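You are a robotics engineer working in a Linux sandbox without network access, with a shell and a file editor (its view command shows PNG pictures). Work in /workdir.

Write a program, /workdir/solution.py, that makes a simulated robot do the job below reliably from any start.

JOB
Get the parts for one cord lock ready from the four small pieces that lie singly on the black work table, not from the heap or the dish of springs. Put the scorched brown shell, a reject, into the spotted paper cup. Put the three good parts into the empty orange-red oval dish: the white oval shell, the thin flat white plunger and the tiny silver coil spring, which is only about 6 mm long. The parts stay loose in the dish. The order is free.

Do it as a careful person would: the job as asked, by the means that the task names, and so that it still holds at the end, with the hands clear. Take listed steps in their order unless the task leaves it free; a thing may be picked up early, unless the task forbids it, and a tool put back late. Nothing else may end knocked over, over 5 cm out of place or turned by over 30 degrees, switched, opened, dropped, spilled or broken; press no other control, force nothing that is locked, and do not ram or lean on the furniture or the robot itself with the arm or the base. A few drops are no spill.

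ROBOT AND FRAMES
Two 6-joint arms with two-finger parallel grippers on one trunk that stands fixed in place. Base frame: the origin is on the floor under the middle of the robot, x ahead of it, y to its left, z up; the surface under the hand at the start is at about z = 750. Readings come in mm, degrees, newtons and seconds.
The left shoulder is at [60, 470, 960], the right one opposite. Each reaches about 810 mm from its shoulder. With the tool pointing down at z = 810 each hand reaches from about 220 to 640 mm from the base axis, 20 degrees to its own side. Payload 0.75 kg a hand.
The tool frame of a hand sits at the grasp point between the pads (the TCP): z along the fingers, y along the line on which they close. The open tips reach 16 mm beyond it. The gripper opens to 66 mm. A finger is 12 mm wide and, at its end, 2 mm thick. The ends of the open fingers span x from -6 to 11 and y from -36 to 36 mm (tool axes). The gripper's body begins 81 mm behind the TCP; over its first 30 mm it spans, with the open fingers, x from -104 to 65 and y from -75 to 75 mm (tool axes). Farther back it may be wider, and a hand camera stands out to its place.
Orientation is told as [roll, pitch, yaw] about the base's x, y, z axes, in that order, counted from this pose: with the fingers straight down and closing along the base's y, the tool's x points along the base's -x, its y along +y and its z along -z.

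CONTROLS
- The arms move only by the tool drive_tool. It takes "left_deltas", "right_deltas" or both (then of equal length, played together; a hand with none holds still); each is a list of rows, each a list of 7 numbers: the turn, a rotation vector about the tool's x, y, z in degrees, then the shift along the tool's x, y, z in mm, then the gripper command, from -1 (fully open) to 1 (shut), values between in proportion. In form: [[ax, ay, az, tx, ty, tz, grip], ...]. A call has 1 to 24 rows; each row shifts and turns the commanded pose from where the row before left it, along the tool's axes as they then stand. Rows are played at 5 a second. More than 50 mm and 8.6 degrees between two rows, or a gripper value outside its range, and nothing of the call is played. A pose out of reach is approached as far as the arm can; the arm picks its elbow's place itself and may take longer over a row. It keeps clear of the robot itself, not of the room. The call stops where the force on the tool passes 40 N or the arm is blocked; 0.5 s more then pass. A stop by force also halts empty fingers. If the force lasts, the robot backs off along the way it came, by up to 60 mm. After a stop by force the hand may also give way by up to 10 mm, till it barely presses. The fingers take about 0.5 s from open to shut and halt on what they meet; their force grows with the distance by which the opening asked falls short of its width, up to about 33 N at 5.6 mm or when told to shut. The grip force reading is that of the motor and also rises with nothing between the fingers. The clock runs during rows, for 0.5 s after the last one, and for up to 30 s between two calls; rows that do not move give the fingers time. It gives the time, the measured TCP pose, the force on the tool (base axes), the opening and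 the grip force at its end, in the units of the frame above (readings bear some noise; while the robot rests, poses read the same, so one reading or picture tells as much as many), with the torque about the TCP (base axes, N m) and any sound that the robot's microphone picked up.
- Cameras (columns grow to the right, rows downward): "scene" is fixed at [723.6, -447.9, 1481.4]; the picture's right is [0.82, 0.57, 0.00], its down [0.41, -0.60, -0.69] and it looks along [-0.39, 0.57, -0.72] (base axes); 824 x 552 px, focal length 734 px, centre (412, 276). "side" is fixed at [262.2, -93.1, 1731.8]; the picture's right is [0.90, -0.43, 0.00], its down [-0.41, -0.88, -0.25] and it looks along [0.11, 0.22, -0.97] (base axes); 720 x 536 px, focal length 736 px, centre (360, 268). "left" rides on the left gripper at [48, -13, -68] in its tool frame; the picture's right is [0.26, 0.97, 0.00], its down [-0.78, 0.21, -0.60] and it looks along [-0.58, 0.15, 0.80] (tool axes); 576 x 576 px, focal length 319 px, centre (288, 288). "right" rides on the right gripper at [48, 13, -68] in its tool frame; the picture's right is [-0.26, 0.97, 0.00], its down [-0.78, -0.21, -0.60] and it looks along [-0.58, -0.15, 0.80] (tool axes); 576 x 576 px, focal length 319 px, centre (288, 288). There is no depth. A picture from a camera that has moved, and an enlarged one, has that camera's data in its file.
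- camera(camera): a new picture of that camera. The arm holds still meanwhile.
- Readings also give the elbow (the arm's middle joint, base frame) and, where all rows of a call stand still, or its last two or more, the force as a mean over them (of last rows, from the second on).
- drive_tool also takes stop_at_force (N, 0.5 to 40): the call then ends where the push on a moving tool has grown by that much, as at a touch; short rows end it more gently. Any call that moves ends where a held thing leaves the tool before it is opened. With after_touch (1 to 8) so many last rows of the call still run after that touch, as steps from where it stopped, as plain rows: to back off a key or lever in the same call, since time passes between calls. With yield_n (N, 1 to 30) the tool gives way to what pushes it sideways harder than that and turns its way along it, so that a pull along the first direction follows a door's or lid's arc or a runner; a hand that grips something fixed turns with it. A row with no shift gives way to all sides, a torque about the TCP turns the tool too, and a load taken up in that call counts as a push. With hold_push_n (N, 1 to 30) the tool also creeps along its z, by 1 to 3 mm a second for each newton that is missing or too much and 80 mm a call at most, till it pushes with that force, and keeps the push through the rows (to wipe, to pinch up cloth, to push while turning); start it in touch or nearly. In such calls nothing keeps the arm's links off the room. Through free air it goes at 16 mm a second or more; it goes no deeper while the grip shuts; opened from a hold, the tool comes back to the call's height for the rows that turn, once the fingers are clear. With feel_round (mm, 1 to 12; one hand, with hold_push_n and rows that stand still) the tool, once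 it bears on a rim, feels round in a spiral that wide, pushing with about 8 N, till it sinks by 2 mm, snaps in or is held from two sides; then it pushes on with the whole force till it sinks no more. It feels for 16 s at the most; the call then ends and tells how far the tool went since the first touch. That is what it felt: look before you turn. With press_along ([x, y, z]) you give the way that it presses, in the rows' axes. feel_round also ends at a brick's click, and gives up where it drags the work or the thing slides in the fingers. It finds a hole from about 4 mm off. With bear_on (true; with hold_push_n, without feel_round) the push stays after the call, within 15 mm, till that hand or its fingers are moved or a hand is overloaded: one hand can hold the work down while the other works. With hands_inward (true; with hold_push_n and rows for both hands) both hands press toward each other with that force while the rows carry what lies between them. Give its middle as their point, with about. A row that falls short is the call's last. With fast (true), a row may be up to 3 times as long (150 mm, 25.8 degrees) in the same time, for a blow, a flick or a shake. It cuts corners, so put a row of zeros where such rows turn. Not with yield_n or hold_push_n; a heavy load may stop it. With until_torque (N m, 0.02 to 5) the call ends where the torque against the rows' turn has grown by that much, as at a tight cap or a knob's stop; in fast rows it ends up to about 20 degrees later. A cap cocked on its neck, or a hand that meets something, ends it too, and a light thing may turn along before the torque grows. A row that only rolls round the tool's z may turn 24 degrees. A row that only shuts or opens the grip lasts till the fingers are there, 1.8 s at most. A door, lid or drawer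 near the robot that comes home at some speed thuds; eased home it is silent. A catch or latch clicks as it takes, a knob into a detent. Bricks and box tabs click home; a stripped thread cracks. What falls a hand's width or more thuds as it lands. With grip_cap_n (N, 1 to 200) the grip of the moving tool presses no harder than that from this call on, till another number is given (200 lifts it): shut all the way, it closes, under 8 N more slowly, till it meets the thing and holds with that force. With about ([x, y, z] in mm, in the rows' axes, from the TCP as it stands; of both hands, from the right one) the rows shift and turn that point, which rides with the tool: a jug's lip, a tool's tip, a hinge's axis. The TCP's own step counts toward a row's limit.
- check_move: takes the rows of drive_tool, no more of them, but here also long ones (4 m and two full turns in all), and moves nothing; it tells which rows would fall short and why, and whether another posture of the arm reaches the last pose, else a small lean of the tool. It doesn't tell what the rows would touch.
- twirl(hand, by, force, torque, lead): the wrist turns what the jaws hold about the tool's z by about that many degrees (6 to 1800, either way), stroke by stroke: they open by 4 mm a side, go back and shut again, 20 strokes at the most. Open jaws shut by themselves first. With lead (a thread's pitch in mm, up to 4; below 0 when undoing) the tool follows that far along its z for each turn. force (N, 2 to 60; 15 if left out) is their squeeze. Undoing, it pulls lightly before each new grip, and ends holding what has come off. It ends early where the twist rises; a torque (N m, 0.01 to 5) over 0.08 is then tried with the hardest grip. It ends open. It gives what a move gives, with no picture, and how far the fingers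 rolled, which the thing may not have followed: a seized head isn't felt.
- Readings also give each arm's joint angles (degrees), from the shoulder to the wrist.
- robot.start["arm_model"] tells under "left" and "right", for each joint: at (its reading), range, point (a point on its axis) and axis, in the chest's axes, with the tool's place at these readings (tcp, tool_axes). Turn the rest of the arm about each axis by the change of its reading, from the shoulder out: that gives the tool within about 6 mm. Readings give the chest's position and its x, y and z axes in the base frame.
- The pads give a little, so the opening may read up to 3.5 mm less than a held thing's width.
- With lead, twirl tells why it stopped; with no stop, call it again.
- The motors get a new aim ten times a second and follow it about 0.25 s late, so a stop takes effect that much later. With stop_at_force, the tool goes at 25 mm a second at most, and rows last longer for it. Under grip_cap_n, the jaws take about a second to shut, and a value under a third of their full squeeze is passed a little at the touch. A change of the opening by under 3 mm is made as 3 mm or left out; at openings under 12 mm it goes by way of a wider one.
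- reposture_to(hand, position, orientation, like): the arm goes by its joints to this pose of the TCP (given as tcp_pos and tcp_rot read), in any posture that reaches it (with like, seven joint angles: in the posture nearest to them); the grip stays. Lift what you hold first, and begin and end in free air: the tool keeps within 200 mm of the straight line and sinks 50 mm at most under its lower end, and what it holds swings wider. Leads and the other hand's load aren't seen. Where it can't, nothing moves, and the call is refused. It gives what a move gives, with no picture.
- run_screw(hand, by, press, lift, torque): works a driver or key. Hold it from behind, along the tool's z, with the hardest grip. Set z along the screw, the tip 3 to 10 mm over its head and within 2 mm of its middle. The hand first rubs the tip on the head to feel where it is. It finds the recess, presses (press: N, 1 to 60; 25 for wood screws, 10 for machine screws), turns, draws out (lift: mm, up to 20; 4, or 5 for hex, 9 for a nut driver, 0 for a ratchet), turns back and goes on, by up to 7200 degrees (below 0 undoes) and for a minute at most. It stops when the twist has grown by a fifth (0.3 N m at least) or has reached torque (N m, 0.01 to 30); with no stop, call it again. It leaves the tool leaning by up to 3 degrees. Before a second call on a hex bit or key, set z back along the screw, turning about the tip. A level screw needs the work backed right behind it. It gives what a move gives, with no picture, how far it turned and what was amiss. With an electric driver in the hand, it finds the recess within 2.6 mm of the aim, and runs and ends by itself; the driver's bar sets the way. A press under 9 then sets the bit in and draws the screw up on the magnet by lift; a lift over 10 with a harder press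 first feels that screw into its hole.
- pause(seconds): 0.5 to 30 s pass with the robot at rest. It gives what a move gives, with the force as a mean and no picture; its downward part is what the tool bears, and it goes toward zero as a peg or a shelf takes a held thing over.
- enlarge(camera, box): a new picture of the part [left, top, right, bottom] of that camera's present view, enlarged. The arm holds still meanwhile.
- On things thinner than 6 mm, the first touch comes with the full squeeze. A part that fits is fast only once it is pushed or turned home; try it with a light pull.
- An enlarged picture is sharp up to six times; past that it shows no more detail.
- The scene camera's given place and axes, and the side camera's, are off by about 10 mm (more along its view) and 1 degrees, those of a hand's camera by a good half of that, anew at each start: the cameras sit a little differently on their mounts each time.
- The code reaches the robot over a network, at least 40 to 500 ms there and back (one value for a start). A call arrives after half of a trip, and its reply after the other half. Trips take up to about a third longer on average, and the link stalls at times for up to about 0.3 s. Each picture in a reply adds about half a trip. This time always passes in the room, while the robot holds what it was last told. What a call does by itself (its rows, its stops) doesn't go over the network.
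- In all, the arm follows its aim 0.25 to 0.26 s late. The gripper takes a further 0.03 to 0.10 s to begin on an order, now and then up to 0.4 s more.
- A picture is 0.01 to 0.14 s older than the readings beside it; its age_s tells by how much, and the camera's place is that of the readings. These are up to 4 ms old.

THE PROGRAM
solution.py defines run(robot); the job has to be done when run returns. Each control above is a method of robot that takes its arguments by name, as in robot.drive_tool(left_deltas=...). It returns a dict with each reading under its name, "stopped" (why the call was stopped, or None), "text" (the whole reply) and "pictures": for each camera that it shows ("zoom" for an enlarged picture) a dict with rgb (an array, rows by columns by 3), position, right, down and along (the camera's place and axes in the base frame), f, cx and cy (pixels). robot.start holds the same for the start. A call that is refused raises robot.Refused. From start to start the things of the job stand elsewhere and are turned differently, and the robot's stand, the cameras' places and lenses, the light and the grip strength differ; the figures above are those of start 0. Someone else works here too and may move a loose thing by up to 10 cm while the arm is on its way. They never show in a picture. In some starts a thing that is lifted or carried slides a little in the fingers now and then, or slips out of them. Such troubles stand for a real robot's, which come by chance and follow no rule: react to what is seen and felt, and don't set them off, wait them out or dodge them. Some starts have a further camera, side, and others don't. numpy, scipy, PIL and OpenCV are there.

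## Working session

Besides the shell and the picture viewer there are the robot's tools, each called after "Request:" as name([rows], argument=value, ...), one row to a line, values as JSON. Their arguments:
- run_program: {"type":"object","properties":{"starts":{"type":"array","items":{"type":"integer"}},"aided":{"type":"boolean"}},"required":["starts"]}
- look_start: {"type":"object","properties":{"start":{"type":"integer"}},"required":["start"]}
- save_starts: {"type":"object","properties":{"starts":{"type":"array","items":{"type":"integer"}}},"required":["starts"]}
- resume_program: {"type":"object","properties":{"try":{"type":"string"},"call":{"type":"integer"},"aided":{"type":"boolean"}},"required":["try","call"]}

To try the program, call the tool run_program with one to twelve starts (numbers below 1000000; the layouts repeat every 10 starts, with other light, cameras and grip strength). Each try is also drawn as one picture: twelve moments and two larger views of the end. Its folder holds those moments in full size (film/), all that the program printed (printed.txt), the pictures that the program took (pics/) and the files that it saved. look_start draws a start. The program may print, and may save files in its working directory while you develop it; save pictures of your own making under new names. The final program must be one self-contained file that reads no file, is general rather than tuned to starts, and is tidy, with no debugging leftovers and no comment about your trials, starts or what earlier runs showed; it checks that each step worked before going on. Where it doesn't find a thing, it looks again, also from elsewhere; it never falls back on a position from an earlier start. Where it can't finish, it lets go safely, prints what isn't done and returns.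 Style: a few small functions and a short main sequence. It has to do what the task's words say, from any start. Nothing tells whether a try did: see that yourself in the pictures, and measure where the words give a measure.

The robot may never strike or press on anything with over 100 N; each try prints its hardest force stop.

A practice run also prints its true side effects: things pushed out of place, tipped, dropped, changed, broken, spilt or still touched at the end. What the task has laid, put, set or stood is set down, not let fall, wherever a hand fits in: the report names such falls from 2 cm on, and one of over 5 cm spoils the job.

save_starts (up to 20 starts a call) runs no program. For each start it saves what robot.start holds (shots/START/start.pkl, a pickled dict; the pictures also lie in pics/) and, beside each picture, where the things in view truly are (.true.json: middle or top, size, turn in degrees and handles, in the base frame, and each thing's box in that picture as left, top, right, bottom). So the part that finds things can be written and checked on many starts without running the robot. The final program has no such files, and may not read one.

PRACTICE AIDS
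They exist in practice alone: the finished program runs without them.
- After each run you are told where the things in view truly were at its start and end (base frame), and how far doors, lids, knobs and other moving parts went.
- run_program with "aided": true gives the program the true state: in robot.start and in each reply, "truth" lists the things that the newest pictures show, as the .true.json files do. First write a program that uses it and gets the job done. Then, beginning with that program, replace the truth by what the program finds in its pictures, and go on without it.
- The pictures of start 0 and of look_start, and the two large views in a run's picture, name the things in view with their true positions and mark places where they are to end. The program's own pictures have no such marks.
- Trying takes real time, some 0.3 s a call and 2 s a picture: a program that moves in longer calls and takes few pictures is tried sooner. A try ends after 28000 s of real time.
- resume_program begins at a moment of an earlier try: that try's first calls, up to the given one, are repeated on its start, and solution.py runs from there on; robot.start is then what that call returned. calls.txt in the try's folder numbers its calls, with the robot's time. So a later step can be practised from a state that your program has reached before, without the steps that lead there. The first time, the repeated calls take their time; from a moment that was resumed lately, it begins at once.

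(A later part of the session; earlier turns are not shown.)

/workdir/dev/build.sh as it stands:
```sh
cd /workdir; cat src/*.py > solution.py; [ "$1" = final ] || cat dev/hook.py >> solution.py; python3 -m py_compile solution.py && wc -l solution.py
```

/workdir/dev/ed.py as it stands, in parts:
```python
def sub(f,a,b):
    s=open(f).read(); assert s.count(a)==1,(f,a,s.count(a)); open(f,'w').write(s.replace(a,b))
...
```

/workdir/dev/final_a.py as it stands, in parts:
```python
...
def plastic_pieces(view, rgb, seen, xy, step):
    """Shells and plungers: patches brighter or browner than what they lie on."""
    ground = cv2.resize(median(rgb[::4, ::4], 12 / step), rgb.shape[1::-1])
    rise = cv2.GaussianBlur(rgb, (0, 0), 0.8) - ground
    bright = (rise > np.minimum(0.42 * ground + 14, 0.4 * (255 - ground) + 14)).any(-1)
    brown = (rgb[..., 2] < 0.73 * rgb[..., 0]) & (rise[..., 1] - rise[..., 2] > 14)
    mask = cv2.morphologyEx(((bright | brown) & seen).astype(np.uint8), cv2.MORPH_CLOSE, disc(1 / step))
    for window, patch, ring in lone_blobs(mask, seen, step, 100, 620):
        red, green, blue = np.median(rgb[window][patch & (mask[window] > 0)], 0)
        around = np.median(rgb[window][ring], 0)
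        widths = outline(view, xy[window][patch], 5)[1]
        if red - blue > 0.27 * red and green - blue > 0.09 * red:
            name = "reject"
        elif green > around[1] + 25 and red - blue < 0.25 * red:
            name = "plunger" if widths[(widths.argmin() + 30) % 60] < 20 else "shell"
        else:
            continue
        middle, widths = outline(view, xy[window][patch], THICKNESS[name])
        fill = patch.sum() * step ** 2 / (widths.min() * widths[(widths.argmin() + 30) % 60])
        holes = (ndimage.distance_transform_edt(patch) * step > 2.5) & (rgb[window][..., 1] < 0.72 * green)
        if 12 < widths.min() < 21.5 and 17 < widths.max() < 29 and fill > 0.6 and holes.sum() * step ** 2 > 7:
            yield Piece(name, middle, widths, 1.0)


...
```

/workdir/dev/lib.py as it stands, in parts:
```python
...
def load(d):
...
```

```bash
cd /workdir; python3 - <<'E'
import pickle, numpy as np
RR=pickle.load(open('dev/col.pkl','rb'))
for n in ('reject','shell','plunger'):
    c=np.array([r[3] for r in RR if r[0]==n],float)
    y=(np.minimum(c[:,0],c[:,1])-c[:,2])/c[:,0]
    old=(c[:,0]-c[:,2]>0.27*c[:,0])&(c[:,1]-c[:,2]>0.09*c[:,0])
    print(n,len(c),np.round(np.percentile(y,[0,1,5,50,95,99,100]),3),'old',old.sum(),'new',(y>0.1).sum())
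    if n=='reject':
        for r,yy in zip([r for r in RR if r[0]==n],y):
            if yy<0.14: print('  ',r[1],r[2],r[3],r[4],round(yy,3))
    else:
        for r,yy in zip([r for r in RR if r[0]==n],y):
            if yy>0.04: print('  ',r[1],r[2],r[3],r[4],round(yy,3))
E
cat dev/ed.py; cat dev/hook.py; cat dev/lib.py
```

```text
reject 256 [0.072 0.149 0.169 0.2   0.247 0.253 0.254] old 255 new 255
   017_start59 161 (np.float64(110.0), np.float64(86.0), np.float64(71.0)) [19. 15. 13.] 0.136
   020_start66 228 (np.float64(111.0), np.float64(98.0), np.float64(90.0)) [63. 44. 32.] 0.072
shell 240 [-0.095 -0.084 -0.05   0.     0.016  0.027  0.039] old 0 new 0
plunger 248 [-0.119 -0.077 -0.053  0.     0.02   0.043  0.051] old 0 new 0
   011_start24 97 (np.float64(255.0), np.float64(236.0), np.float64(223.0)) [87. 66. 59.] 0.051
   011_start24 101 (np.float64(249.0), np.float64(225.0), np.float64(213.0)) [80. 61. 55.] 0.048
   011_start24 143 (np.float64(254.0), np.float64(224.0), np.float64(212.0)) [242.  91.  72.] 0.047
def sub(f,a,b):
    s=open(f).read(); assert s.count(a)==1,(f,a,s.count(a)); open(f,'w').write(s.replace(a,b))
def cut(f,a,b,new):
    s=open(f).read(); i=s.index(a); j=s.index(b,i) if b else len(s); open(f,'w').write(s[:i]+new+s[j:])
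A,B,C,D,E_,F=['src/'+n for n in ('a_head.py','b_vision.py','c_arm.py','d_plan.py','e_look.py','f_job.py')]


# ---- dev hook
import pickle as _pk, time as _tm, traceback as _tb
np.set_printoptions(precision=1, suppress=True, linewidth=220)
_F = open('log.txt', 'w'); _SH = []; _S = {'n': 0, 't': 0, 'truth': {}}
_NM = {'scorched reject shell': 'reject', 'cord lock shell': 'shell', 'cord lock plunger': 'plunger', 'orange dish': 'dish', 'spotted paper cup': 'cup', 'small spring': 'spring'}
def _log(*a): print(_S['n'], f"{_S['t']:.0f}s", *a, file=_F, flush=True)
def _short(v):
    if isinstance(v, Piece): return f"{v.name}{v.xy} w{v.widths.min():.1f}@{3*v.widths.argmin()}/{v.widths.max():.1f} s{v.strength:.1f} err{v.xy-_S['truth'][v.name][:2] if v.name in _S['truth'] else ''}"
    if isinstance(v, (Dish, Cup)):
        n = type(v).__name__.lower(); return f"{n}{v.xy} {getattr(v,'angle','')} s{v.score:.2f} err{v.xy-_S['truth'][n][:2] if n in _S['truth'] else ''}"
    if isinstance(v, Plan): return f"plan {v.arm.hand} c{v.cost:.1f} tip{v.tip} aim{v.aim} o{v.opening:.1f}"
    if isinstance(v, Arm): return v.hand
    if isinstance(v, (str, int, float, bool, np.bool_)) or v is None: return str(v)
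    return ''
class _Rob:
    def __init__(s, r): s.r = r; s.start = r.start; s.Refused = r.Refused; s.seen(r.start)
    def seen(s, rep):
        _S['t'] = rep.get('time', _S['t']); _S['rep'] = rep
        for t in rep.get('truth') or []:
            if t['name'] in _NM and t['centre'][1] > -330:
                k, c = _NM[t['name']], np.array(t['centre'], float)
                if k in _S['truth'] and apart(c, _S['truth'][k]) > 12: _log('TRUTH', k, _S['truth'][k], '->', c)
                _S['truth'][k] = c
    def __getattr__(s, k):
        def f(**kw):
            rep = getattr(s.r, k)(**kw); _S['n'] += 1; s.seen(rep)
            if rep.get('stopped'): _log('STOPPED', rep['stopped'][:200])
            return rep
        return f
def _wrap(name):
    f = globals()[name]
    def g(*a, **k):
        t0 = _tm.process_time()
        try: r = f(*a, **k)
        except Trouble as e: _log(name, *filter(None, map(_short, a)), 'TROUBLE', e); raise
        _log(name, *filter(None, map(_short, a)), '->', _short(r), f'cpu{_tm.process_time()-t0:.1f}')
        if name == 'fit_errors': _log('  errors', a[0].errors)
        if name == 'take_stock':
            for v in r.values(): _log('  ', _short(v))
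        return r
    globals()[name] = g
for _n in ('fit_errors', 'calibrate', 'sight_fingertips', 'close_look', 'spot', 'search', 'plan_grasp', 'plan_release', 'plan_turn', 'take_stock', 'reach_for', 'take', 'put_in_cup', 'put_in_dish', 'settle', 'in_place', 'brown_in_cup', 'dish_unmoved', 'cup_unmoved', 'look_into', 'find_cup'):
    if _n in globals(): _wrap(_n)
_step, _shoot, _open = Arm.step, Arm.shoot, Arm.set_opening
def _step2(s, tip, aim):
    _step(s, tip, aim); _log('    step', s.hand[0], 'to', tip, aim, 'err', s.tip - tip, s.aim - aim, f'h{s.height:.1f}', 'f', np.array(_S['rep'][s.hand + '_force']), f'w{s.opening}')
def _shoot2(s, *a):
    sh = _shoot(s, *a); _log('    shot', s.hand[0], len(_SH), *a)
    _SH.append(dict(n=_S['n'], hand=s.hand, pic={k: v for k, v in sh.picture.items() if k != 'rgb'}, joints=sh.joints, opening=sh.opening, truth=dict(_S['truth']), args=a, errors=s.errors.copy(), shift=s.shift.copy(), margin=s.blind_margin)); return sh
def _open2(s, o):
    _open(s, o); _log('    open', s.hand[0], f'{o:.1f}', '->', s.opening, _S['rep'][s.hand + '_finger_force'], f'h{s.height:.1f}')
    if o == 0 and globals().get('_PEEK'): s.shoot(s.tip, 16)
Arm.step, Arm.shoot, Arm.set_opening = _step2, _shoot2, _open2
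_lift = Arm.raise_shoulder
def _lift2(s, e):
    t = s.tip; n = _S['n']; _lift(s, e); _log('    lift', s.tip - t, _S['n'] - n, f'push{s.push:.1f}')
Arm.raise_shoulder = _lift2
_run = run; _PEEK = False
def run(robot):
    for h in ('left', 'right'):
        if h not in robot.start['pictures']: robot.start['pictures'][h] = robot.camera(camera=h)['pictures'][h]
    try: _run(_Rob(robot))
    except Exception: _log(_tb.format_exc()); print(_tb.format_exc()[-600:])
    st = {k: v for k, v in robot.start.items() if k != 'pictures'}
    st['pictures'] = {c: {k: v for k, v in p.items() if k != 'rgb'} for c, p in robot.start['pictures'].items()}
    _pk.dump((st, _SH), open('shots.pkl', 'wb'))
import pickle,glob,time,json,sys,os
exec(''.join(open(f).read() for f in sorted(glob.glob('/workdir/src/*.py'))))
np.set_printoptions(precision=1,suppress=True,linewidth=220)
class R: pass
def load(d):
    st,SH=pickle.load(open(d+'/shots.pkl','rb'))
    for c,p in st['pictures'].items(): p['rgb']=np.zeros((576,576,3),'uint8')
    r=R(); r.start=st; arms={h:Arm(r,h) for h in('left','right')}
    files=sorted((f for f in glob.glob(d+'/pics/*.png') if '/000_' not in f),key=lambda f:int(os.path.basename(f).split('_')[0]))
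    files=files[-len(SH):]
    assert len(files)==len(SH),(len(files),len(SH))
    for s,f in zip(SH,files): s['file']=f
    return arms,SH
def shot(s): return Shot(dict(s['pic'],rgb=cv2.imread(s['file'])[...,::-1].copy()),s['joints'],s['opening'])
def view(arms,s):
    a=arms[s['hand']]; a.errors,a.shift,a.blind_margin=s['errors'],s.get('shift',np.zeros(3)),s['margin']; return a.view(shot(s))
def setview(e):
    v=View.__new__(View); v.rgb=cv2.imread(e['file'])[...,::-1].copy(); v.f,v.centre,v.position,v.axes=e['f'],e['centre'],e['position'],e['axes']
    v.free=np.unpackbits(e['free']).reshape(v.rgb.shape[:2]); return v
```

```bash
cd /workdir; python3 - <<'E'
exec(open('dev/ed.py').read())
sub(B,"if red - blue > 0.27 * red and green - blue > 0.09 * red:","if min(red, green) - blue > 0.1 * red:")
E
sh dev/build.sh final; cp solution.py dev/final_b.py; diff dev/final_a.py solution.py
```

```text
939 solution.py
187c187
<         if red - blue > 0.27 * red and green - blue > 0.09 * red:
---
>         if min(red, green) - blue > 0.1 * red:
```

Request:
run_program(starts=[3100,3211,3322,3433,3544,3655,3766,3877,3988,4099,4202,4316])

```text
start 3100: the program ran to its end; ended at 374 s after 339 calls; force stops 0; side effects: none; picture: runs/024_start3100/film.png
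truly, at the start (base frame, mm): scorched reject shell middle [550.0, 30.0, 754.0], turned 90.0 degrees; spotted paper cup middle [600.0, 116.0, 788.0], turned -15.0 degrees; cord lock shell middle [370.0, 120.0, 754.0], turned 180.0 degrees; orange dish middle [426.0, -56.0, 763.0], turned -89.0 degrees; cord lock plunger middle [290.0, -110.0, 752.0], turned 0.0 degrees; bench scale tare button middle [534.0, -185.0, 769.0], slid to -0.0 (shut 0.0, open 2.0); bench scale middle [620.0, -130.0, 759.0], turned -90.0 degrees; parts scoop middle [598.0, -262.0, 771.0], turned 180.0 degrees
truly, at the end (base frame, mm): scorched reject shell middle [599.0, 112.0, 758.0], turned 146.0 degrees; spotted paper cup middle [598.0, 116.0, 788.0], turned -13.0 degrees; cord lock shell middle [421.0, -14.0, 758.0], turned 132.0 degrees; orange dish middle [426.0, -57.0, 763.0], turned -89.0 degrees; cord lock plunger middle [426.0, -95.0, 756.0], turned 0.0 degrees; small spring middle [421.0, -64.0, 755.0], turned 90.0 degrees; spring stock bag middle [572.0, -445.0, 761.0]; shell stock bag middle [569.0, -552.0, 766.0]; bench scale tare button middle [534.0, -185.0, 769.0], slid to -0.0 (shut 0.0, open 2.0); parts scoop middle [598.0, -262.0, 771.0], turned 180.0 degrees; plastic tub middle [605.0, -650.0, 793.0], turned 90.0 degrees
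truly, parts that move: bench scale tare button slides from 0 (shut) to 2 (open) mm: -0 at the start, -0 to -0 on the way, -0 at the end; work lamp switch slides from 0 (shut) to 2 (open) mm: -0 at the start, -0 to -0 on the way, -0 at the end
All four pieces are in place.

start 3211: the program ran to its end; ended at 360 s after 278 calls; force stops 0; side effects: none; picture: runs/024_start3211/film.png
truly, at the start (base frame, mm): scorched reject shell middle [500.0, 80.0, 754.0], turned 90.0 degrees; spotted paper cup middle [436.0, 232.0, 788.0], turned 27.0 degrees; cord lock shell middle [320.0, 170.0, 754.0], turned 180.0 degrees; orange dish middle [338.0, -74.0, 763.0], turned 82.0 degrees; cord lock plunger middle [240.0, -60.0, 752.0], turned 0.0 degrees; bench scale tare button middle [484.0, -135.0, 769.0], slid to -0.0 (shut 0.0, open 2.0); bench scale middle [570.0, -80.0, 759.0], turned -90.0 degrees; parts scoop middle [548.0, -212.0, 771.0], turned 180.0 degrees; work lamp middle [730.0, 61.0, 978.0], turned 0.0 degrees; spring stock bag middle [522.0, -395.0, 761.0]
truly, at the end (base frame, mm): scorched reject shell middle [434.0, 240.0, 758.0], turned 89.0 degrees; spotted paper cup middle [436.0, 232.0, 788.0], turned 27.0 degrees; cord lock shell middle [343.0, -34.0, 758.0], turned 179.0 degrees; orange dish middle [338.0, -74.0, 763.0], turned 82.0 degrees; cord lock plunger middle [337.0, -107.0, 756.0], turned 1.0 degrees; small spring middle [335.0, -76.0, 755.0], turned 90.0 degrees; spring stock bag middle [522.0, -395.0, 761.0]; shell stock bag middle [519.0, -502.0, 766.0]; plastic tub middle [555.0, -600.0, 793.0], turned 90.0 degrees; parts scoop middle [548.0, -212.0, 771.0], turned 180.0 degrees; bench scale tare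 button middle [484.0, -135.0, 769.0], slid to -0.0 (shut 0.0, open 2.0); clear cup middle [655.0, -415.0, 785.0], turned 90.0 degrees; lid middle [280.0, -800.0, 809.0], turned 90.0 degrees; cord lock plunger middle [630.0, -576.0, 752.0], turned 50.0 degrees; lidded box middle [280.0, -800.0, 780.0], turned 90.0 degrees
truly, parts that move: bench scale tare button slides from 0 (shut) to 2 (open) mm: -0 at the start, -0 to -0 on the way, -0 at the end; work lamp switch slides from 0 (shut) to 2 (open) mm: -0 at the start, -0 to -0 on the way, -0 at the end
All four pieces are in place.

start 3322: the program ran to its end; ended at 433 s after 336 calls; force stops 0; side effects: none; picture: runs/024_start3322/film.png
truly, at the start (base frame, mm): scorched reject shell middle [500.0, 130.0, 754.0], turned 90.0 degrees; spotted paper cup middle [429.0, 149.0, 788.0], turned -114.0 degrees; cord lock shell middle [320.0, 220.0, 754.0], turned 180.0 degrees; orange dish middle [327.0, -42.0, 763.0], turned 91.0 degrees; cord lock plunger middle [240.0, -10.0, 752.0], turned 0.0 degrees; bench scale tare button middle [484.0, -85.0, 769.0], slid to -0.0 (shut 0.0, open 2.0); bench scale middle [570.0, -30.0, 759.0], turned -90.0 degrees; parts scoop middle [548.0, -162.0, 771.0], turned 180.0 degrees; work lamp middle [730.0, 111.0, 978.0], turned 0.0 degrees; spring stock bag middle [522.0, -345.0, 761.0]
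truly, at the end (base frame, mm): scorched reject shell middle [423.0, 153.0, 758.0], turned 140.0 degrees; spotted paper cup middle [429.0, 149.0, 788.0], turned -114.0 degrees; cord lock shell middle [325.0, 1.0, 758.0], turned -180.0 degrees; orange dish middle [327.0, -43.0, 763.0], turned 91.0 degrees; cord lock plunger middle [329.0, -80.0, 756.0], turned -8.0 degrees; small spring middle [322.0, -41.0, 755.0], turned 89.0 degrees; shell stock bag middle [519.0, -452.0, 766.0]; spring stock bag middle [522.0, -345.0, 761.0]; plastic tub middle [555.0, -550.0, 793.0], turned 90.0 degrees; lid middle [280.0, -750.0, 809.0], turned 90.0 degrees; lidded box middle [280.0, -750.0, 780.0], turned 90.0 degrees; clear cup middle [655.0, -365.0, 785.0], turned 90.0 degrees; cord lock plunger middle [630.0, -526.0, 752.0], turned 50.0 degrees; parts scoop middle [548.0, -162.0, 771.0], turned 180.0 degrees; bench scale tare button middle [484.0, -85.0, 769.0], slid to -0.0 (shut 0.0, open 2.0)
truly, parts that move: bench scale tare button slides from 0 (shut) to 2 (open) mm: -0 at the start, -0 to -0 on the way, -0 at the end; work lamp switch slides from 0 (shut) to 2 (open) mm: -0 at the start, -0 to -0 on the way, -0 at the end
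All four pieces are in place.

start 3433: the program ran to its end; ended at 354 s after 284 calls; force stops 0; side effects: none; picture: runs/024_start3433/film.png
truly, at the start (base frame, mm): scorched reject shell middle [500.0, 80.0, 754.0], turned 90.0 degrees; spotted paper cup middle [579.0, 196.0, 788.0], turned -172.0 degrees; cord lock shell middle [320.0, 170.0, 754.0], turned 180.0 degrees; orange dish middle [380.0, -20.0, 763.0], turned 90.0 degrees; cord lock plunger middle [240.0, -60.0, 752.0], turned 0.0 degrees; bench scale tare button middle [484.0, -135.0, 769.0], slid to -0.0 (shut 0.0, open 2.0); work lamp middle [730.0, 61.0, 978.0], turned 0.0 degrees; bench scale middle [570.0, -80.0, 759.0], turned -90.0 degrees; parts scoop middle [548.0, -212.0, 771.0], turned 180.0 degrees
truly, at the end (base frame, mm): scorched reject shell middle [585.0, 196.0, 758.0], turned -17.0 degrees; spotted paper cup middle [578.0, 196.0, 788.0], turned -170.0 degrees; cord lock shell middle [375.0, 22.0, 758.0], turned 174.0 degrees; orange dish middle [380.0, -20.0, 763.0], turned 90.0 degrees; cord lock plunger middle [380.0, -57.0, 756.0], turned 1.0 degrees; small spring middle [376.0, -25.0, 755.0], turned 91.0 degrees; spring stock bag middle [522.0, -395.0, 761.0]; shell stock bag middle [519.0, -502.0, 766.0]; plastic tub middle [555.0, -600.0, 793.0], turned 90.0 degrees; parts scoop middle [548.0, -212.0, 771.0], turned 180.0 degrees; bench scale tare button middle [484.0, -135.0, 769.0], slid to -0.0 (shut 0.0, open 2.0); clear cup middle [655.0, -415.0, 785.0], turned 90.0 degrees; cord lock plunger middle [630.0, -576.0, 752.0], turned 50.0 degrees
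truly, parts that move: bench scale tare button slides from 0 (shut) to 2 (open) mm: -0 at the start, -0 to -0 on the way, -0 at the end; work lamp switch slides from 0 (shut) to 2 (open) mm: -0 at the start, -0 to -0 on the way, -0 at the end
All four pieces are in place.

start 3544: the program ran to its end; ended at 285 s after 271 calls; force stops 0; side effects: none; picture: runs/024_start3544/film.png
truly, at the start (base frame, mm): scorched reject shell middle [550.0, 130.0, 754.0], turned 90.0 degrees; spotted paper cup middle [612.0, 272.0, 788.0], turned 82.0 degrees; cord lock shell middle [370.0, 220.0, 754.0], turned 180.0 degrees; orange dish middle [430.0, 30.0, 763.0], turned 90.0 degrees; cord lock plunger middle [290.0, -10.0, 752.0], turned 0.0 degrees; bench scale tare button middle [534.0, -85.0, 769.0], slid to -0.0 (shut 0.0, open 2.0); bench scale middle [620.0, -30.0, 759.0], turned -90.0 degrees
truly, at the end (base frame, mm): scorched reject shell middle [538.0, 244.0, 758.0], turned 88.0 degrees; spotted paper cup middle [545.0, 244.0, 788.0], turned 79.0 degrees; cord lock shell middle [425.0, 70.0, 758.0], turned 180.0 degrees; orange dish middle [431.0, 29.0, 763.0], turned 90.0 degrees; cord lock plunger middle [428.0, -7.0, 756.0], turned 8.0 degrees; small spring middle [426.0, 34.0, 755.0], turned 85.0 degrees; shell stock bag middle [569.0, -452.0, 766.0]; spring stock bag middle [572.0, -345.0, 761.0]; lid middle [330.0, -750.0, 809.0], turned 90.0 degrees; plastic tub middle [605.0, -550.0, 793.0], turned 90.0 degrees; lidded box middle [330.0, -750.0, 780.0], turned 90.0 degrees
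truly, parts that move: bench scale tare button slides from 0 (shut) to 2 (open) mm: -0 at the start, -0 to -0 on the way, -0 at the end; work lamp switch slides from 0 (shut) to 2 (open) mm: -0 at the start, -0 to -0 on the way, -0 at the end
All four pieces are in place.

start 3655: the program ran to its end; ended at 293 s after 272 calls; force stops 0; side effects: none; picture: runs/024_start3655/film.png
truly, at the start (base frame, mm): scorched reject shell middle [500.0, 130.0, 754.0], turned 90.0 degrees; spotted paper cup middle [544.0, 250.0, 788.0], turned 152.0 degrees; cord lock shell middle [320.0, 220.0, 754.0], turned 180.0 degrees; orange dish middle [364.0, 36.0, 763.0], turned 90.0 degrees; cord lock plunger middle [240.0, -10.0, 752.0], turned 0.0 degrees; bench scale tare button middle [484.0, -85.0, 769.0], slid to -0.0 (shut 0.0, open 2.0); bench scale middle [570.0, -30.0, 759.0], turned -90.0 degrees; parts scoop middle [548.0, -162.0, 771.0], turned 180.0 degrees; spring stock bag middle [522.0, -345.0, 761.0]; work lamp middle [730.0, 111.0, 978.0], turned 0.0 degrees
truly, at the end (base frame, mm): scorched reject shell middle [540.0, 246.0, 758.0], turned 89.0 degrees; spotted paper cup middle [542.0, 249.0, 788.0], turned 152.0 degrees; cord lock shell middle [361.0, 79.0, 758.0], turned -180.0 degrees; orange dish middle [364.0, 35.0, 763.0], turned 90.0 degrees; cord lock plunger middle [363.0, -2.0, 756.0], turned 6.0 degrees; small spring middle [361.0, 36.0, 755.0], turned 89.0 degrees; shell stock bag middle [519.0, -452.0, 766.0]; spring stock bag middle [522.0, -345.0, 761.0]; plastic tub middle [555.0, -550.0, 793.0], turned 90.0 degrees; lidded box middle [280.0, -750.0, 780.0], turned 90.0 degrees; clear cup middle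 [655.0, -365.0, 785.0], turned 90.0 degrees; cord lock plunger middle [630.0, -526.0, 752.0], turned 50.0 degrees; parts scoop middle [548.0, -162.0, 771.0], turned 180.0 degrees; cord lock plunger middle [635.0, -567.0, 752.0], turned 70.0 degrees; bench scale tare button middle [484.0, -85.0, 769.0], slid to -0.0 (shut 0.0, open 2.0)
truly, parts that move: bench scale tare button slides from 0 (shut) to 2 (open) mm: -0 at the start, -0 to -0 on the way, -0 at the end; work lamp switch slides from 0 (shut) to 2 (open) mm: -0 at the start, -0 to -0 on the way, -0 at the end
All four pieces are in place.

start 3766: the program ran to its end; ended at 285 s after 271 calls; force stops 0; side effects: none; picture: runs/024_start3766/film.png
truly, at the start (base frame, mm): scorched reject shell middle [500.0, 80.0, 754.0], turned 90.0 degrees; spotted paper cup middle [524.0, 179.0, 788.0], turned 141.0 degrees; cord lock shell middle [320.0, 170.0, 754.0], turned 180.0 degrees; orange dish middle [380.0, -20.0, 763.0], turned 90.0 degrees; cord lock plunger middle [240.0, -60.0, 752.0], turned 0.0 degrees; bench scale tare button middle [484.0, -135.0, 769.0], slid to -0.0 (shut 0.0, open 2.0); bench scale middle [570.0, -80.0, 759.0], turned -90.0 degrees; parts scoop middle [548.0, -212.0, 771.0], turned 180.0 degrees; work lamp middle [730.0, 61.0, 978.0], turned 0.0 degrees
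truly, at the end (base frame, mm): scorched reject shell middle [519.0, 177.0, 758.0], turned 91.0 degrees; spotted paper cup middle [523.0, 180.0, 788.0], turned 141.0 degrees; cord lock shell middle [377.0, 19.0, 758.0], turned 162.0 degrees; orange dish middle [380.0, -20.0, 763.0], turned 90.0 degrees; cord lock plunger middle [380.0, -58.0, 756.0], turned 1.0 degrees; small spring middle [380.0, -25.0, 755.0], turned 91.0 degrees; spring stock bag middle [522.0, -395.0, 761.0]; shell stock bag middle [519.0, -502.0, 766.0]; plastic tub middle [555.0, -600.0, 793.0], turned 90.0 degrees; parts scoop middle [548.0, -212.0, 771.0], turned 180.0 degrees; bench scale tare button middle [484.0, -135.0, 769.0], slid to -0.0 (shut 0.0, open 2.0); clear cup middle [655.0, -415.0, 785.0], turned 90.0 degrees; cord lock plunger middle [630.0, -576.0, 752.0], turned 50.0 degrees
truly, parts that move: bench scale tare button slides from 0 (shut) to 2 (open) mm: -0 at the start, -0 to -0 on the way, -0 at the end; work lamp switch slides from 0 (shut) to 2 (open) mm: -0 at the start, -0 to -0 on the way, -0 at the end
All four pieces are in place.

start 3877: the program ran to its end; ended at 424 s after 336 calls; force stops 0; side effects: none; picture: runs/024_start3877/film.png
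truly, at the start (base frame, mm): scorched reject shell middle [550.0, 30.0, 754.0], turned 90.0 degrees; spotted paper cup middle [591.0, 124.0, 788.0], turned 31.0 degrees; cord lock shell middle [370.0, 120.0, 754.0], turned -180.0 degrees; orange dish middle [430.0, -70.0, 763.0], turned 90.0 degrees; cord lock plunger middle [290.0, -110.0, 752.0], turned 0.0 degrees; bench scale tare button middle [534.0, -185.0, 769.0], slid to -0.0 (shut 0.0, open 2.0)
truly, at the end (base frame, mm): scorched reject shell middle [591.0, 123.0, 758.0], turned 143.0 degrees; spotted paper cup middle [592.0, 124.0, 788.0], turned 32.0 degrees; cord lock shell middle [426.0, -25.0, 758.0], turned 150.0 degrees; orange dish middle [430.0, -69.0, 763.0], turned 90.0 degrees; cord lock plunger middle [421.0, -112.0, 756.0], turned 0.0 degrees; small spring middle [427.0, -75.0, 755.0], turned 90.0 degrees; spring stock bag middle [572.0, -445.0, 761.0]; shell stock bag middle [569.0, -551.0, 766.0]; bench scale tare button middle [534.0, -185.0, 769.0], slid to -0.0 (shut 0.0, open 2.0); parts scoop middle [598.0, -262.0, 771.0], turned -180.0 degrees; plastic tub middle [605.0, -650.0, 793.0], turned 90.0 degrees
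truly, parts that move: bench scale tare button slides from 0 (shut) to 2 (open) mm: -0 at the start, -0 to -0 on the way, -0 at the end; work lamp switch slides from 0 (shut) to 2 (open) mm: -0 at the start, -0 to -0 on the way, -0 at the end
All four pieces are in place.

start 3988: the program ran to its end; ended at 305 s after 283 calls; force stops 0; side effects: none; picture: runs/024_start3988/film.png
truly, at the start (base frame, mm): scorched reject shell middle [500.0, 80.0, 754.0], turned 90.0 degrees; spotted paper cup middle [537.0, 211.0, 788.0], turned -54.0 degrees; cord lock shell middle [320.0, 170.0, 754.0], turned -180.0 degrees; orange dish middle [343.0, -5.0, 763.0], turned 86.0 degrees; cord lock plunger middle [240.0, -60.0, 752.0], turned 0.0 degrees; bench scale tare button middle [484.0, -135.0, 769.0], slid to -0.0 (shut 0.0, open 2.0); bench scale middle [570.0, -80.0, 759.0], turned -90.0 degrees; parts scoop middle [548.0, -212.0, 771.0], turned -180.0 degrees
truly, at the end (base frame, mm): scorched reject shell middle [529.0, 218.0, 758.0], turned 102.0 degrees; spotted paper cup middle [534.0, 211.0, 788.0], turned -55.0 degrees; cord lock shell middle [343.0, 38.0, 758.0], turned 179.0 degrees; orange dish middle [344.0, -5.0, 763.0], turned 86.0 degrees; cord lock plunger middle [339.0, -46.0, 756.0], turned 1.0 degrees; small spring middle [337.0, -13.0, 755.0], turned 91.0 degrees; spring stock bag middle [522.0, -395.0, 761.0]; shell stock bag middle [519.0, -501.0, 766.0]; plastic tub middle [555.0, -600.0, 793.0], turned 90.0 degrees; parts scoop middle [548.0, -212.0, 771.0], turned -180.0 degrees; bench scale tare button middle [484.0, -135.0, 769.0], slid to -0.0 (shut 0.0, open 2.0); clear cup middle [655.0, -415.0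, 785.0], turned 90.0 degrees; cord lock plunger middle [630.0, -576.0, 752.0], turned 50.0 degrees
truly, parts that move: bench scale tare button slides from 0 (shut) to 2 (open) mm: -0 at the start, -0 to -0 on the way, -0 at the end; work lamp switch slides from 0 (shut) to 2 (open) mm: -0 at the start, -0 to -0 on the way, -0 at the end
All four pieces are in place.

start 4099: the program ran to its end; ended at 477 s after 338 calls; force stops 0; side effects: none; picture: runs/024_start4099/film.png
truly, at the start (base frame, mm): scorched reject shell middle [550.0, 30.0, 754.0], turned 90.0 degrees; spotted paper cup middle [617.0, 42.0, 788.0], turned -177.0 degrees; cord lock shell middle [370.0, 120.0, 754.0], turned -180.0 degrees; orange dish middle [430.0, -70.0, 763.0], turned 90.0 degrees; cord lock plunger middle [290.0, -110.0, 752.0], turned 0.0 degrees; bench scale tare button middle [534.0, -185.0, 769.0], slid to -0.0 (shut 0.0, open 2.0); bench scale middle [620.0, -130.0, 759.0], turned -90.0 degrees; parts scoop middle [598.0, -262.0, 771.0], turned -180.0 degrees
truly, at the end (base frame, mm): scorched reject shell middle [618.0, 41.0, 758.0], turned 147.0 degrees; spotted paper cup middle [617.0, 42.0, 788.0], turned -177.0 degrees; cord lock shell middle [425.0, -27.0, 758.0], turned 151.0 degrees; orange dish middle [429.0, -71.0, 763.0], turned 90.0 degrees; cord lock plunger middle [429.0, -105.0, 756.0], turned 0.0 degrees; small spring middle [425.0, -75.0, 755.0], turned 90.0 degrees; spring stock bag middle [572.0, -445.0, 761.0]; shell stock bag middle [569.0, -551.0, 766.0]; bench scale tare button middle [534.0, -185.0, 769.0], slid to -0.0 (shut 0.0, open 2.0); parts scoop middle [598.0, -262.0, 771.0], turned -180.0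 degrees; plastic tub middle [605.0, -650.0, 793.0], turned 90.0 degrees
truly, parts that move: bench scale tare button slides from 0 (shut) to 2 (open) mm: -0 at the start, -0 to -0 on the way, -0 at the end; work lamp switch slides from 0 (shut) to 2 (open) mm: -0 at the start, -0 to -0 on the way, -0 at the end
All four pieces are in place.

start 4202: the program ran to its end; ended at 352 s after 283 calls; force stops 0; side effects: none; picture: runs/024_start4202/film.png
truly, at the start (base frame, mm): scorched reject shell middle [500.0, 130.0, 754.0], turned 90.0 degrees; spotted paper cup middle [429.0, 149.0, 788.0], turned -114.0 degrees; cord lock shell middle [320.0, 220.0, 754.0], turned -180.0 degrees; orange dish middle [327.0, -42.0, 763.0], turned 91.0 degrees; cord lock plunger middle [240.0, -10.0, 752.0], turned 0.0 degrees; bench scale tare button middle [484.0, -85.0, 769.0], slid to -0.0 (shut 0.0, open 2.0); bench scale middle [570.0, -30.0, 759.0], turned -90.0 degrees; parts scoop middle [548.0, -162.0, 771.0], turned -180.0 degrees; work lamp middle [730.0, 111.0, 978.0], turned 0.0 degrees; spring stock bag middle [522.0, -345.0, 761.0]
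truly, at the end (base frame, mm): scorched reject shell middle [430.0, 154.0, 758.0], turned 87.0 degrees; spotted paper cup middle [429.0, 149.0, 788.0], turned -114.0 degrees; cord lock shell middle [327.0, -2.0, 758.0], turned 150.0 degrees; orange dish middle [328.0, -40.0, 763.0], turned 91.0 degrees; cord lock plunger middle [330.0, -80.0, 756.0], turned -8.0 degrees; small spring middle [326.0, -41.0, 755.0], turned 93.0 degrees; shell stock bag middle [519.0, -451.0, 766.0]; spring stock bag middle [522.0, -345.0, 761.0]; plastic tub middle [555.0, -550.0, 793.0], turned 90.0 degrees; lid middle [280.0, -750.0, 809.0], turned 90.0 degrees; lidded box middle [280.0, -750.0, 780.0], turned 90.0 degrees; clear cup middle [655.0, -365.0, 785.0], turned 90.0 degrees; cord lock plunger middle [630.0, -526.0, 752.0], turned 50.0 degrees; parts scoop middle [548.0, -162.0, 771.0], turned -180.0 degrees; bench scale tare button middle [484.0, -85.0, 769.0], slid to -0.0 (shut 0.0, open 2.0)
truly, parts that move: bench scale tare button slides from 0 (shut) to 2 (open) mm: -0 at the start, -0 to -0 on the way, -0 at the end; work lamp switch slides from 0 (shut) to 2 (open) mm: -0 at the start, -0 to -0 on the way, -0 at the end
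All four pieces are in place.

start 4316: the program ran to its end; ended at 430 s after 288 calls; force stops 0; side effects: none; picture: runs/024_start4316/film.png
truly, at the start (base frame, mm): scorched reject shell middle [500.0, 80.0, 754.0], turned 90.0 degrees; spotted paper cup middle [524.0, 179.0, 788.0], turned 141.0 degrees; cord lock shell middle [320.0, 170.0, 754.0], turned 180.0 degrees; orange dish middle [380.0, -20.0, 763.0], turned 90.0 degrees; cord lock plunger middle [240.0, -60.0, 752.0], turned 0.0 degrees; bench scale tare button middle [484.0, -135.0, 769.0], slid to -0.0 (shut 0.0, open 2.0); bench scale middle [570.0, -80.0, 759.0], turned -90.0 degrees; parts scoop middle [548.0, -212.0, 771.0], turned 180.0 degrees; spring stock bag middle [522.0, -395.0, 761.0]
truly, at the end (base frame, mm): scorched reject shell middle [520.0, 178.0, 758.0], turned 90.0 degrees; spotted paper cup middle [521.0, 182.0, 788.0], turned 137.0 degrees; cord lock shell middle [380.0, 17.0, 758.0], turned 168.0 degrees; orange dish middle [380.0, -23.0, 763.0], turned 90.0 degrees; cord lock plunger middle [378.0, -60.0, 756.0], turned 1.0 degrees; small spring middle [372.0, -29.0, 755.0], turned 91.0 degrees; spring stock bag middle [522.0, -395.0, 761.0]; shell stock bag middle [519.0, -502.0, 766.0]; plastic tub middle [555.0, -600.0, 793.0], turned 90.0 degrees; parts scoop middle [548.0, -212.0, 771.0], turned 180.0 degrees; bench scale tare button middle [484.0, -135.0, 769.0], slid to -0.0 (shut 0.0, open 2.0); clear cup middle [655.0, -415.0, 785.0], turned 90.0 degrees; lid middle [280.0, -800.0, 809.0], turned 90.0 degrees; lidded box middle [280.0, -800.0, 780.0], turned 90.0 degrees; cord lock plunger middle [630.0, -576.0, 752.0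], turned 50.0 degrees
truly, parts that move: bench scale tare button slides from 0 (shut) to 2 (open) mm: -0 at the start, -0 to -0 on the way, -0 at the end; work lamp switch slides from 0 (shut) to 2 (open) mm: -0 at the start, -0 to -0 on the way, -0 at the end
All four pieces are in place.
```

View /workdir/runs/024_start3544/film.png

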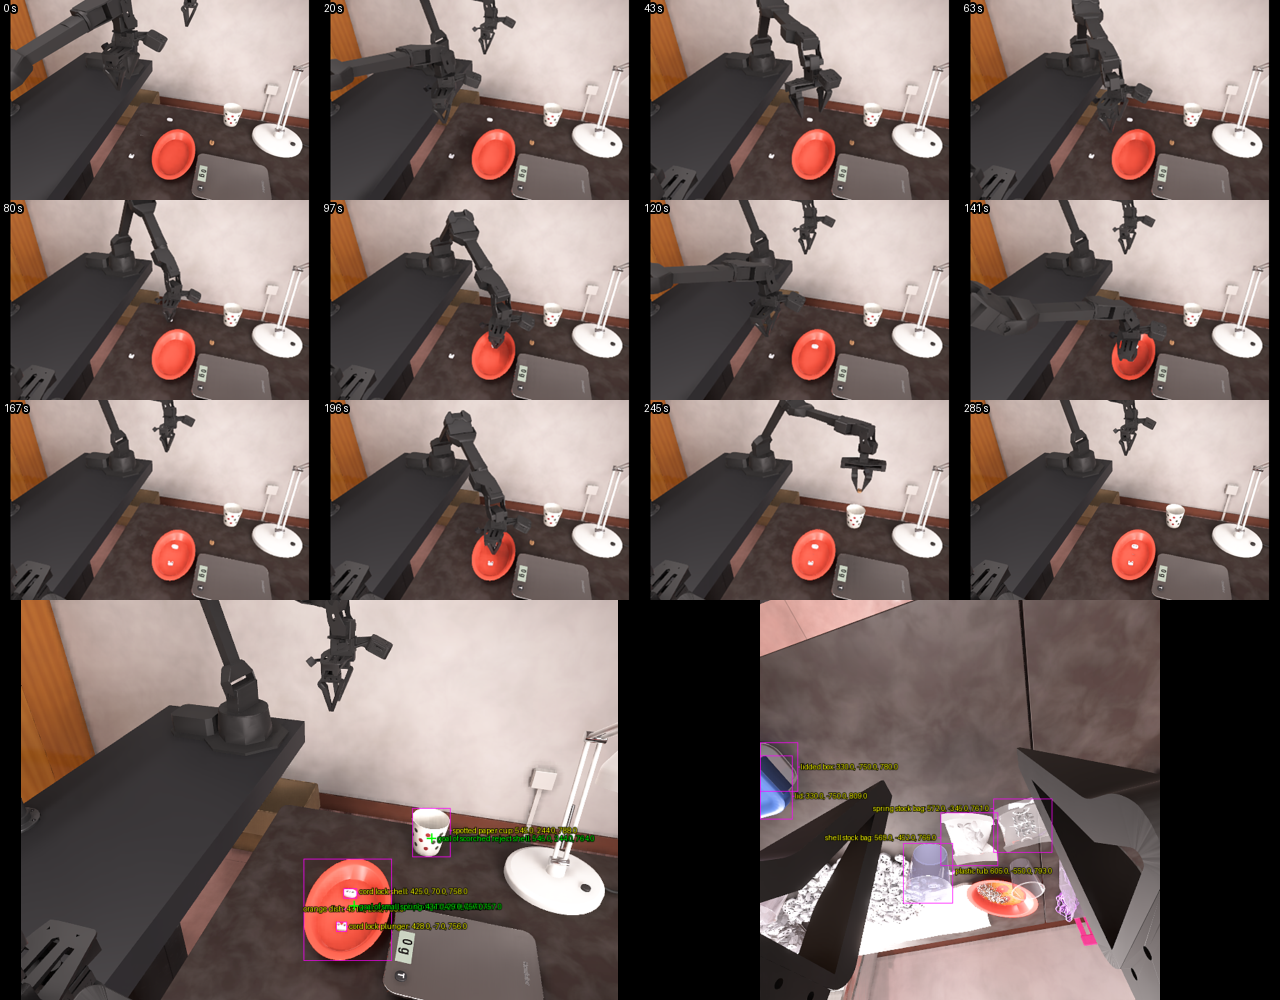

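```bash
cd /workdir; ls runs/024_start3544 runs/024_start3544/film; head -5 runs/024_start3544/calls.txt; for d in runs/024_*; do echo $d $(cat $d/printed.txt); done; grep -h -A12 '"small spring"' -r shots/*/pics/*.true.json runs/022*/pics/*.true.json 2>/dev/null | head -30
```

```text
runs/024_start3544:
calls.txt
film
film.png
pics
printed.txt
solution.py

runs/024_start3544/film:
00_0s.png
01_20s.png
02_43s.png
03_63s.png
04_80s.png
05_97s.png
06_120s.png
07_141s.png
08_167s.png
09_196s.png
10_245s.png
11_285s.png
1 1.8 s drive_tool
2 2.7 s drive_tool
3 4.5 s drive_tool
4 4.5 s camera
5 7.1 s drive_tool
runs/024_start3100 All four pieces are in place.
runs/024_start3211 All four pieces are in place.
runs/024_start3322 All four pieces are in place.
runs/024_start3433 All four pieces are in place.
runs/024_start3544 All four pieces are in place.
runs/024_start3655 All four pieces are in place.
runs/024_start3766 All four pieces are in place.
runs/024_start3877 All four pieces are in place.
runs/024_start3988 All four pieces are in place.
runs/024_start4099 All four pieces are in place.
runs/024_start4202 All four pieces are in place.
runs/024_start4316 All four pieces are in place.
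```

View /workdir/runs/024_start3322/film.png

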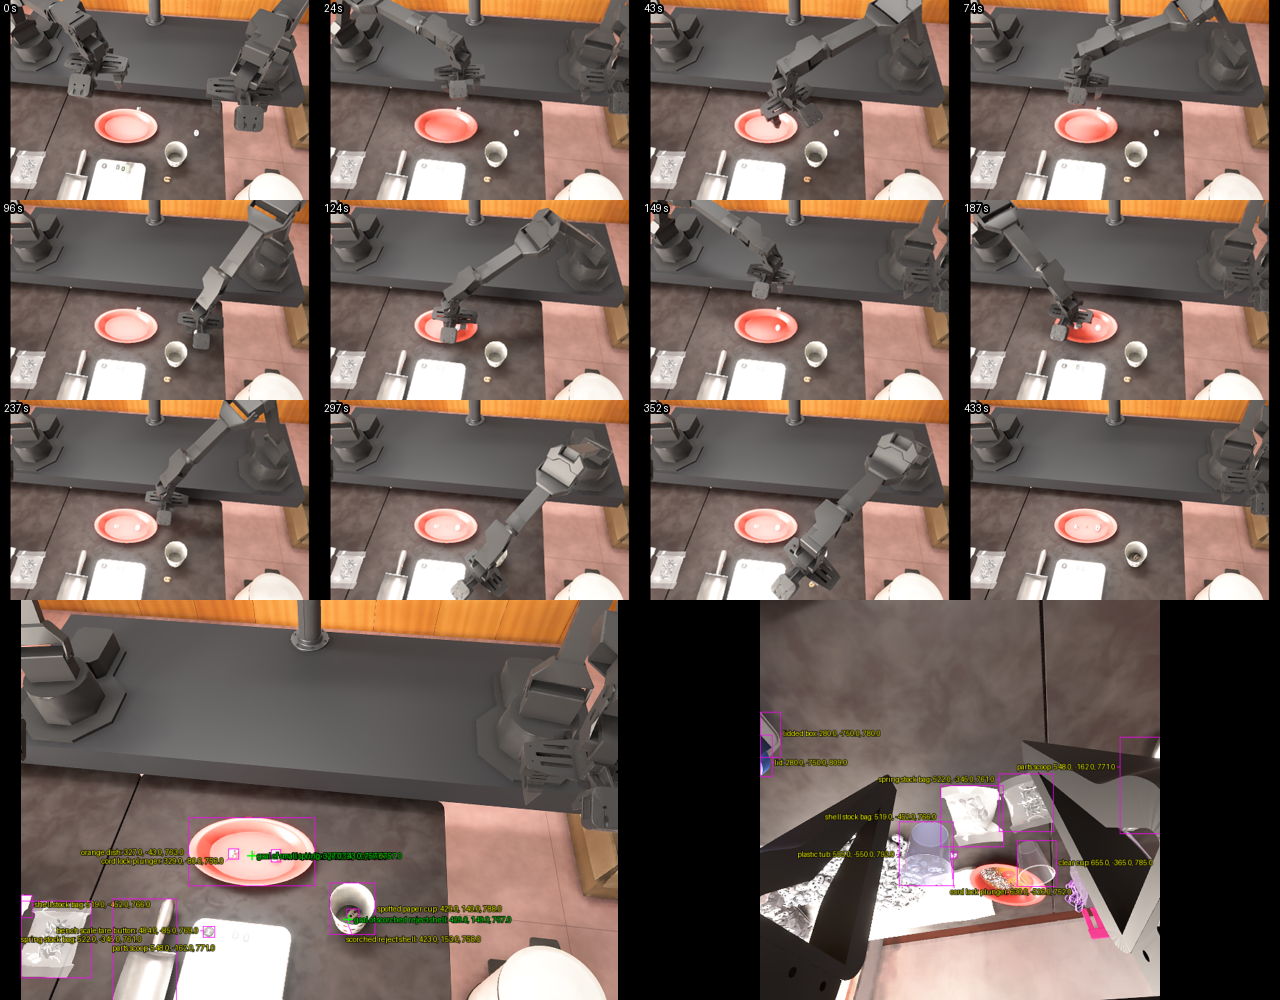

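```bash
cd /workdir; for s in 3100 3322 3877 4099 4202 3766; do echo == $s; awk '{printf "%s", ($4=="drive_tool")?".":($4=="camera"?"C":"z")} END{print ""}' runs/024_start$s/calls.txt; ls runs/024_start$s/pics | grep png | tr '\n' ' ' | sed 's/.png//g; s/_right/R/g; s/_left/L/g; s/_zoom/z/g'; echo; done; cat dev/show.py dev/sheet.py
```

```text
== 3100
...C.C.C.C.C.C.C..z...C.C.C.C.C.C.C..z...C..Cz....z....................C...................Cz..C...Cz....z....................C...................Cz..C..Cz...z...................C..................Cz...C....Cz....z............................................C..Cz...Cz....z.....................C..C........................C..Cz..Cz..Cz..C.
000L 000R 000_scene 000_side 005R 007R 009R 012R 014R 016R 019R 023z 028L 030L 032L 035L 037L 039L 042L 046z 051L 055L 056z 062z 086L 109L 110z 113L 118R 119z 125z 148R 170R 171z 175R 178R 179z 184z 206R 226R 227z 232L 238L 239z 244z 292L 296L 297z 301L 302z 307z 331L 334L 360L 364L 365z 368L 369z 372L 373z 376L 
== 3322
...C.C.C.C.C.C.C..z...C.C.C.C.C.C.C..z...C..Cz...z...................C...................Cz..C...Cz....z....................C......................Cz..C...Cz....z...................C...................Cz..C..Cz...z...........................................C..Cz..Cz...z......................C..C.......................C..Cz..Cz..Cz..C.
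000L 000R 000_scene 000_side 005R 007R 010R 012R 015R 017R 020R 024z 029L 032L 034L 037L 039L 042L 044L 048z 053L 057L 058z 063z 087L 110L 111z 114L 119R 120z 126z 149R 175R 176z 179R 184L 185z 190z 212L 234L 235z 238L 242L 243z 247z 294L 297L 298z 302L 303z 307z 331L 334L 360L 363L 364z 367L 368z 371L 372z 375L 
== 3877
...C.C.C.C.C.C.C..z...C.C.C.C.C.C.C..z...C..Cz...z....................C..................Cz..C...Cz....z....................C...................Cz..C..Cz...z....................C..................Cz...C....Cz....z..........................................C...Cz...Cz...z...................C..C........................C...Cz..Cz..Cz...C.
000L 000R 000_scene 000_side 005R 007R 010R 012R 014R 017R 019R 023z 028L 031L 033L 036L 038L 041L 043L 047z 052L 056L 057z 062z 087L 109L 110z 113L 118R 119z 125z 148R 170R 171z 175R 178R 179z 184z 207R 227R 228z 233L 239L 240z 245z 291L 296L 297z 301L 302z 306z 328L 331L 357L 362L 363z 366L 367z 370L 371z 375L 
== 4099
...C.C.C.C.C.C.C..z...C.C.C.C.C.C.C..z...C..Cz...z...................C..................Cz..C...Cz....z..................C.....................Cz..C..Cz...z....................C................Cz...C...Cz....z..................................................C..Cz...Cz...z...................C...C........................C..Cz..Cz..Cz..C.
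000L 000R 000_scene 000_side 005R 007R 010R 012R 015R 017R 020R 024z 029L 032L 034L 037L 039L 042L 044L 049z 054L 058L 059z 064z 088L 110L 111z 114L 120R 121z 126z 148R 172R 173z 176R 180R 181z 185z 208R 227R 228z 232L 237L 238z 243z 298L 301L 303z 307L 308z 312z 333L 338L 364L 367L 368z 371L 372z 376L 377z 380L 
== 4202
...C.C.C.C.C.C.C..z...C.C.C.C.C.C.C..z...C..Cz...z...................C...C..C.................Cz..C...Cz...z...................C...................Cz..C...Cz...z....................C...................Cz..C..Cz....z.....................C...C........................C...Cz..Cz..Cz..C.
000L 000R 000_scene 000_side 004R 007R 010R 012R 014R 017R 019R 023z 028L 031L 033L 036L 038L 041L 043L 047z 052L 056L 057z 062z 086L 091L 094L 115L 116z 119L 124R 125z 130z 152R 174R 175z 179R 184L 185z 189z 212L 233L 234z 238L 241L 242z 248z 271L 276L 302L 307L 308z 311L 312z 315L 316z 319L 
== 3766
...C.C.C.C.C.C.C..z...C.C.C.C.C.C.C..z..C..Cz...z..................C......................Cz..C...Cz...z....................C.................Cz..C..Cz...z...................C....................Cz...C..Cz...z.....................C..C....................C..Cz..Cz..Cz..C.
000L 000R 000_scene 000_side 004R 007R 009R 011R 014R 016R 019R 023z 028L 030L 032L 035L 037L 039L 042L 046z 050L 054L 055z 060z 082L 108L 109z 112L 117R 118z 123z 146R 166R 167z 170R 174R 175z 179z 201R 224R 225z 229L 233L 234z 238z 262L 265L 287L 291L 292z 295L 296z 299L 300z 303L 
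# usage: show.py run n1 n2 ...  (call numbers): pictures with the blind mask and detections
exec(open('dev/lib.py').read())
sys.path.insert(0,'dev'); from sheet import sheet
ims=[]
for a in sys.argv[1:]:
    if '_' in a: arms,SH=load('runs/'+a); d=a; continue
    s=[s for s in SH if s['n']==int(a)][0]; v=view(arms,s); im=v.rgb[...,::-1].copy()
    im[cv2.morphologyEx(v.free,cv2.MORPH_GRADIENT,np.ones((3,3)))>0]=(255,255,0)
    ps=find_pieces(v,s['args'][0][:2],1.3*s['args'][1]) if s['args'] else find_pieces(v)
    for p in ps:
        u=tuple(int(x) for x in v.pixel(at_height(p.xy,2))); cv2.circle(im,u,18,(0,255,0),1); cv2.putText(im,f"{p.name[:3]}{p.strength:.0f}",(u[0]+15,u[1]),0,0.7,(0,255,0),2)
    cv2.putText(im,f"{d} {a}",(5,im.shape[0]-10),0,0.8,(0,255,255),2); ims.append(im)
n=min(4,len(ims)); sheet(ims,n,430 if n>2 else 576)
import sys,cv2,numpy as np,glob,os
def sheet(files,n,size,out='pics/v.png'):
    ims=[]
    for f in files:
        im=cv2.imread(f) if isinstance(f,str) else f
        k=size/max(im.shape[:2]); im=cv2.resize(im,None,fx=k,fy=k,interpolation=cv2.INTER_AREA)
        im=np.pad(im,((0,size-im.shape[0]),(0,size-im.shape[1]),(0,0)))
        if isinstance(f,str): cv2.putText(im,os.path.basename(f)[:-4],(3,size-5),0,0.45,(0,255,255),1)
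        ims.append(im)
    while len(ims)%n: ims.append(ims[0]*0)
    cv2.imwrite(out,np.vstack([np.hstack(ims[i:i+n]) for i in range(0,len(ims),n)]))
if __name__=='__main__': sheet(sys.argv[3:],int(sys.argv[1]),int(sys.argv[2]))
```

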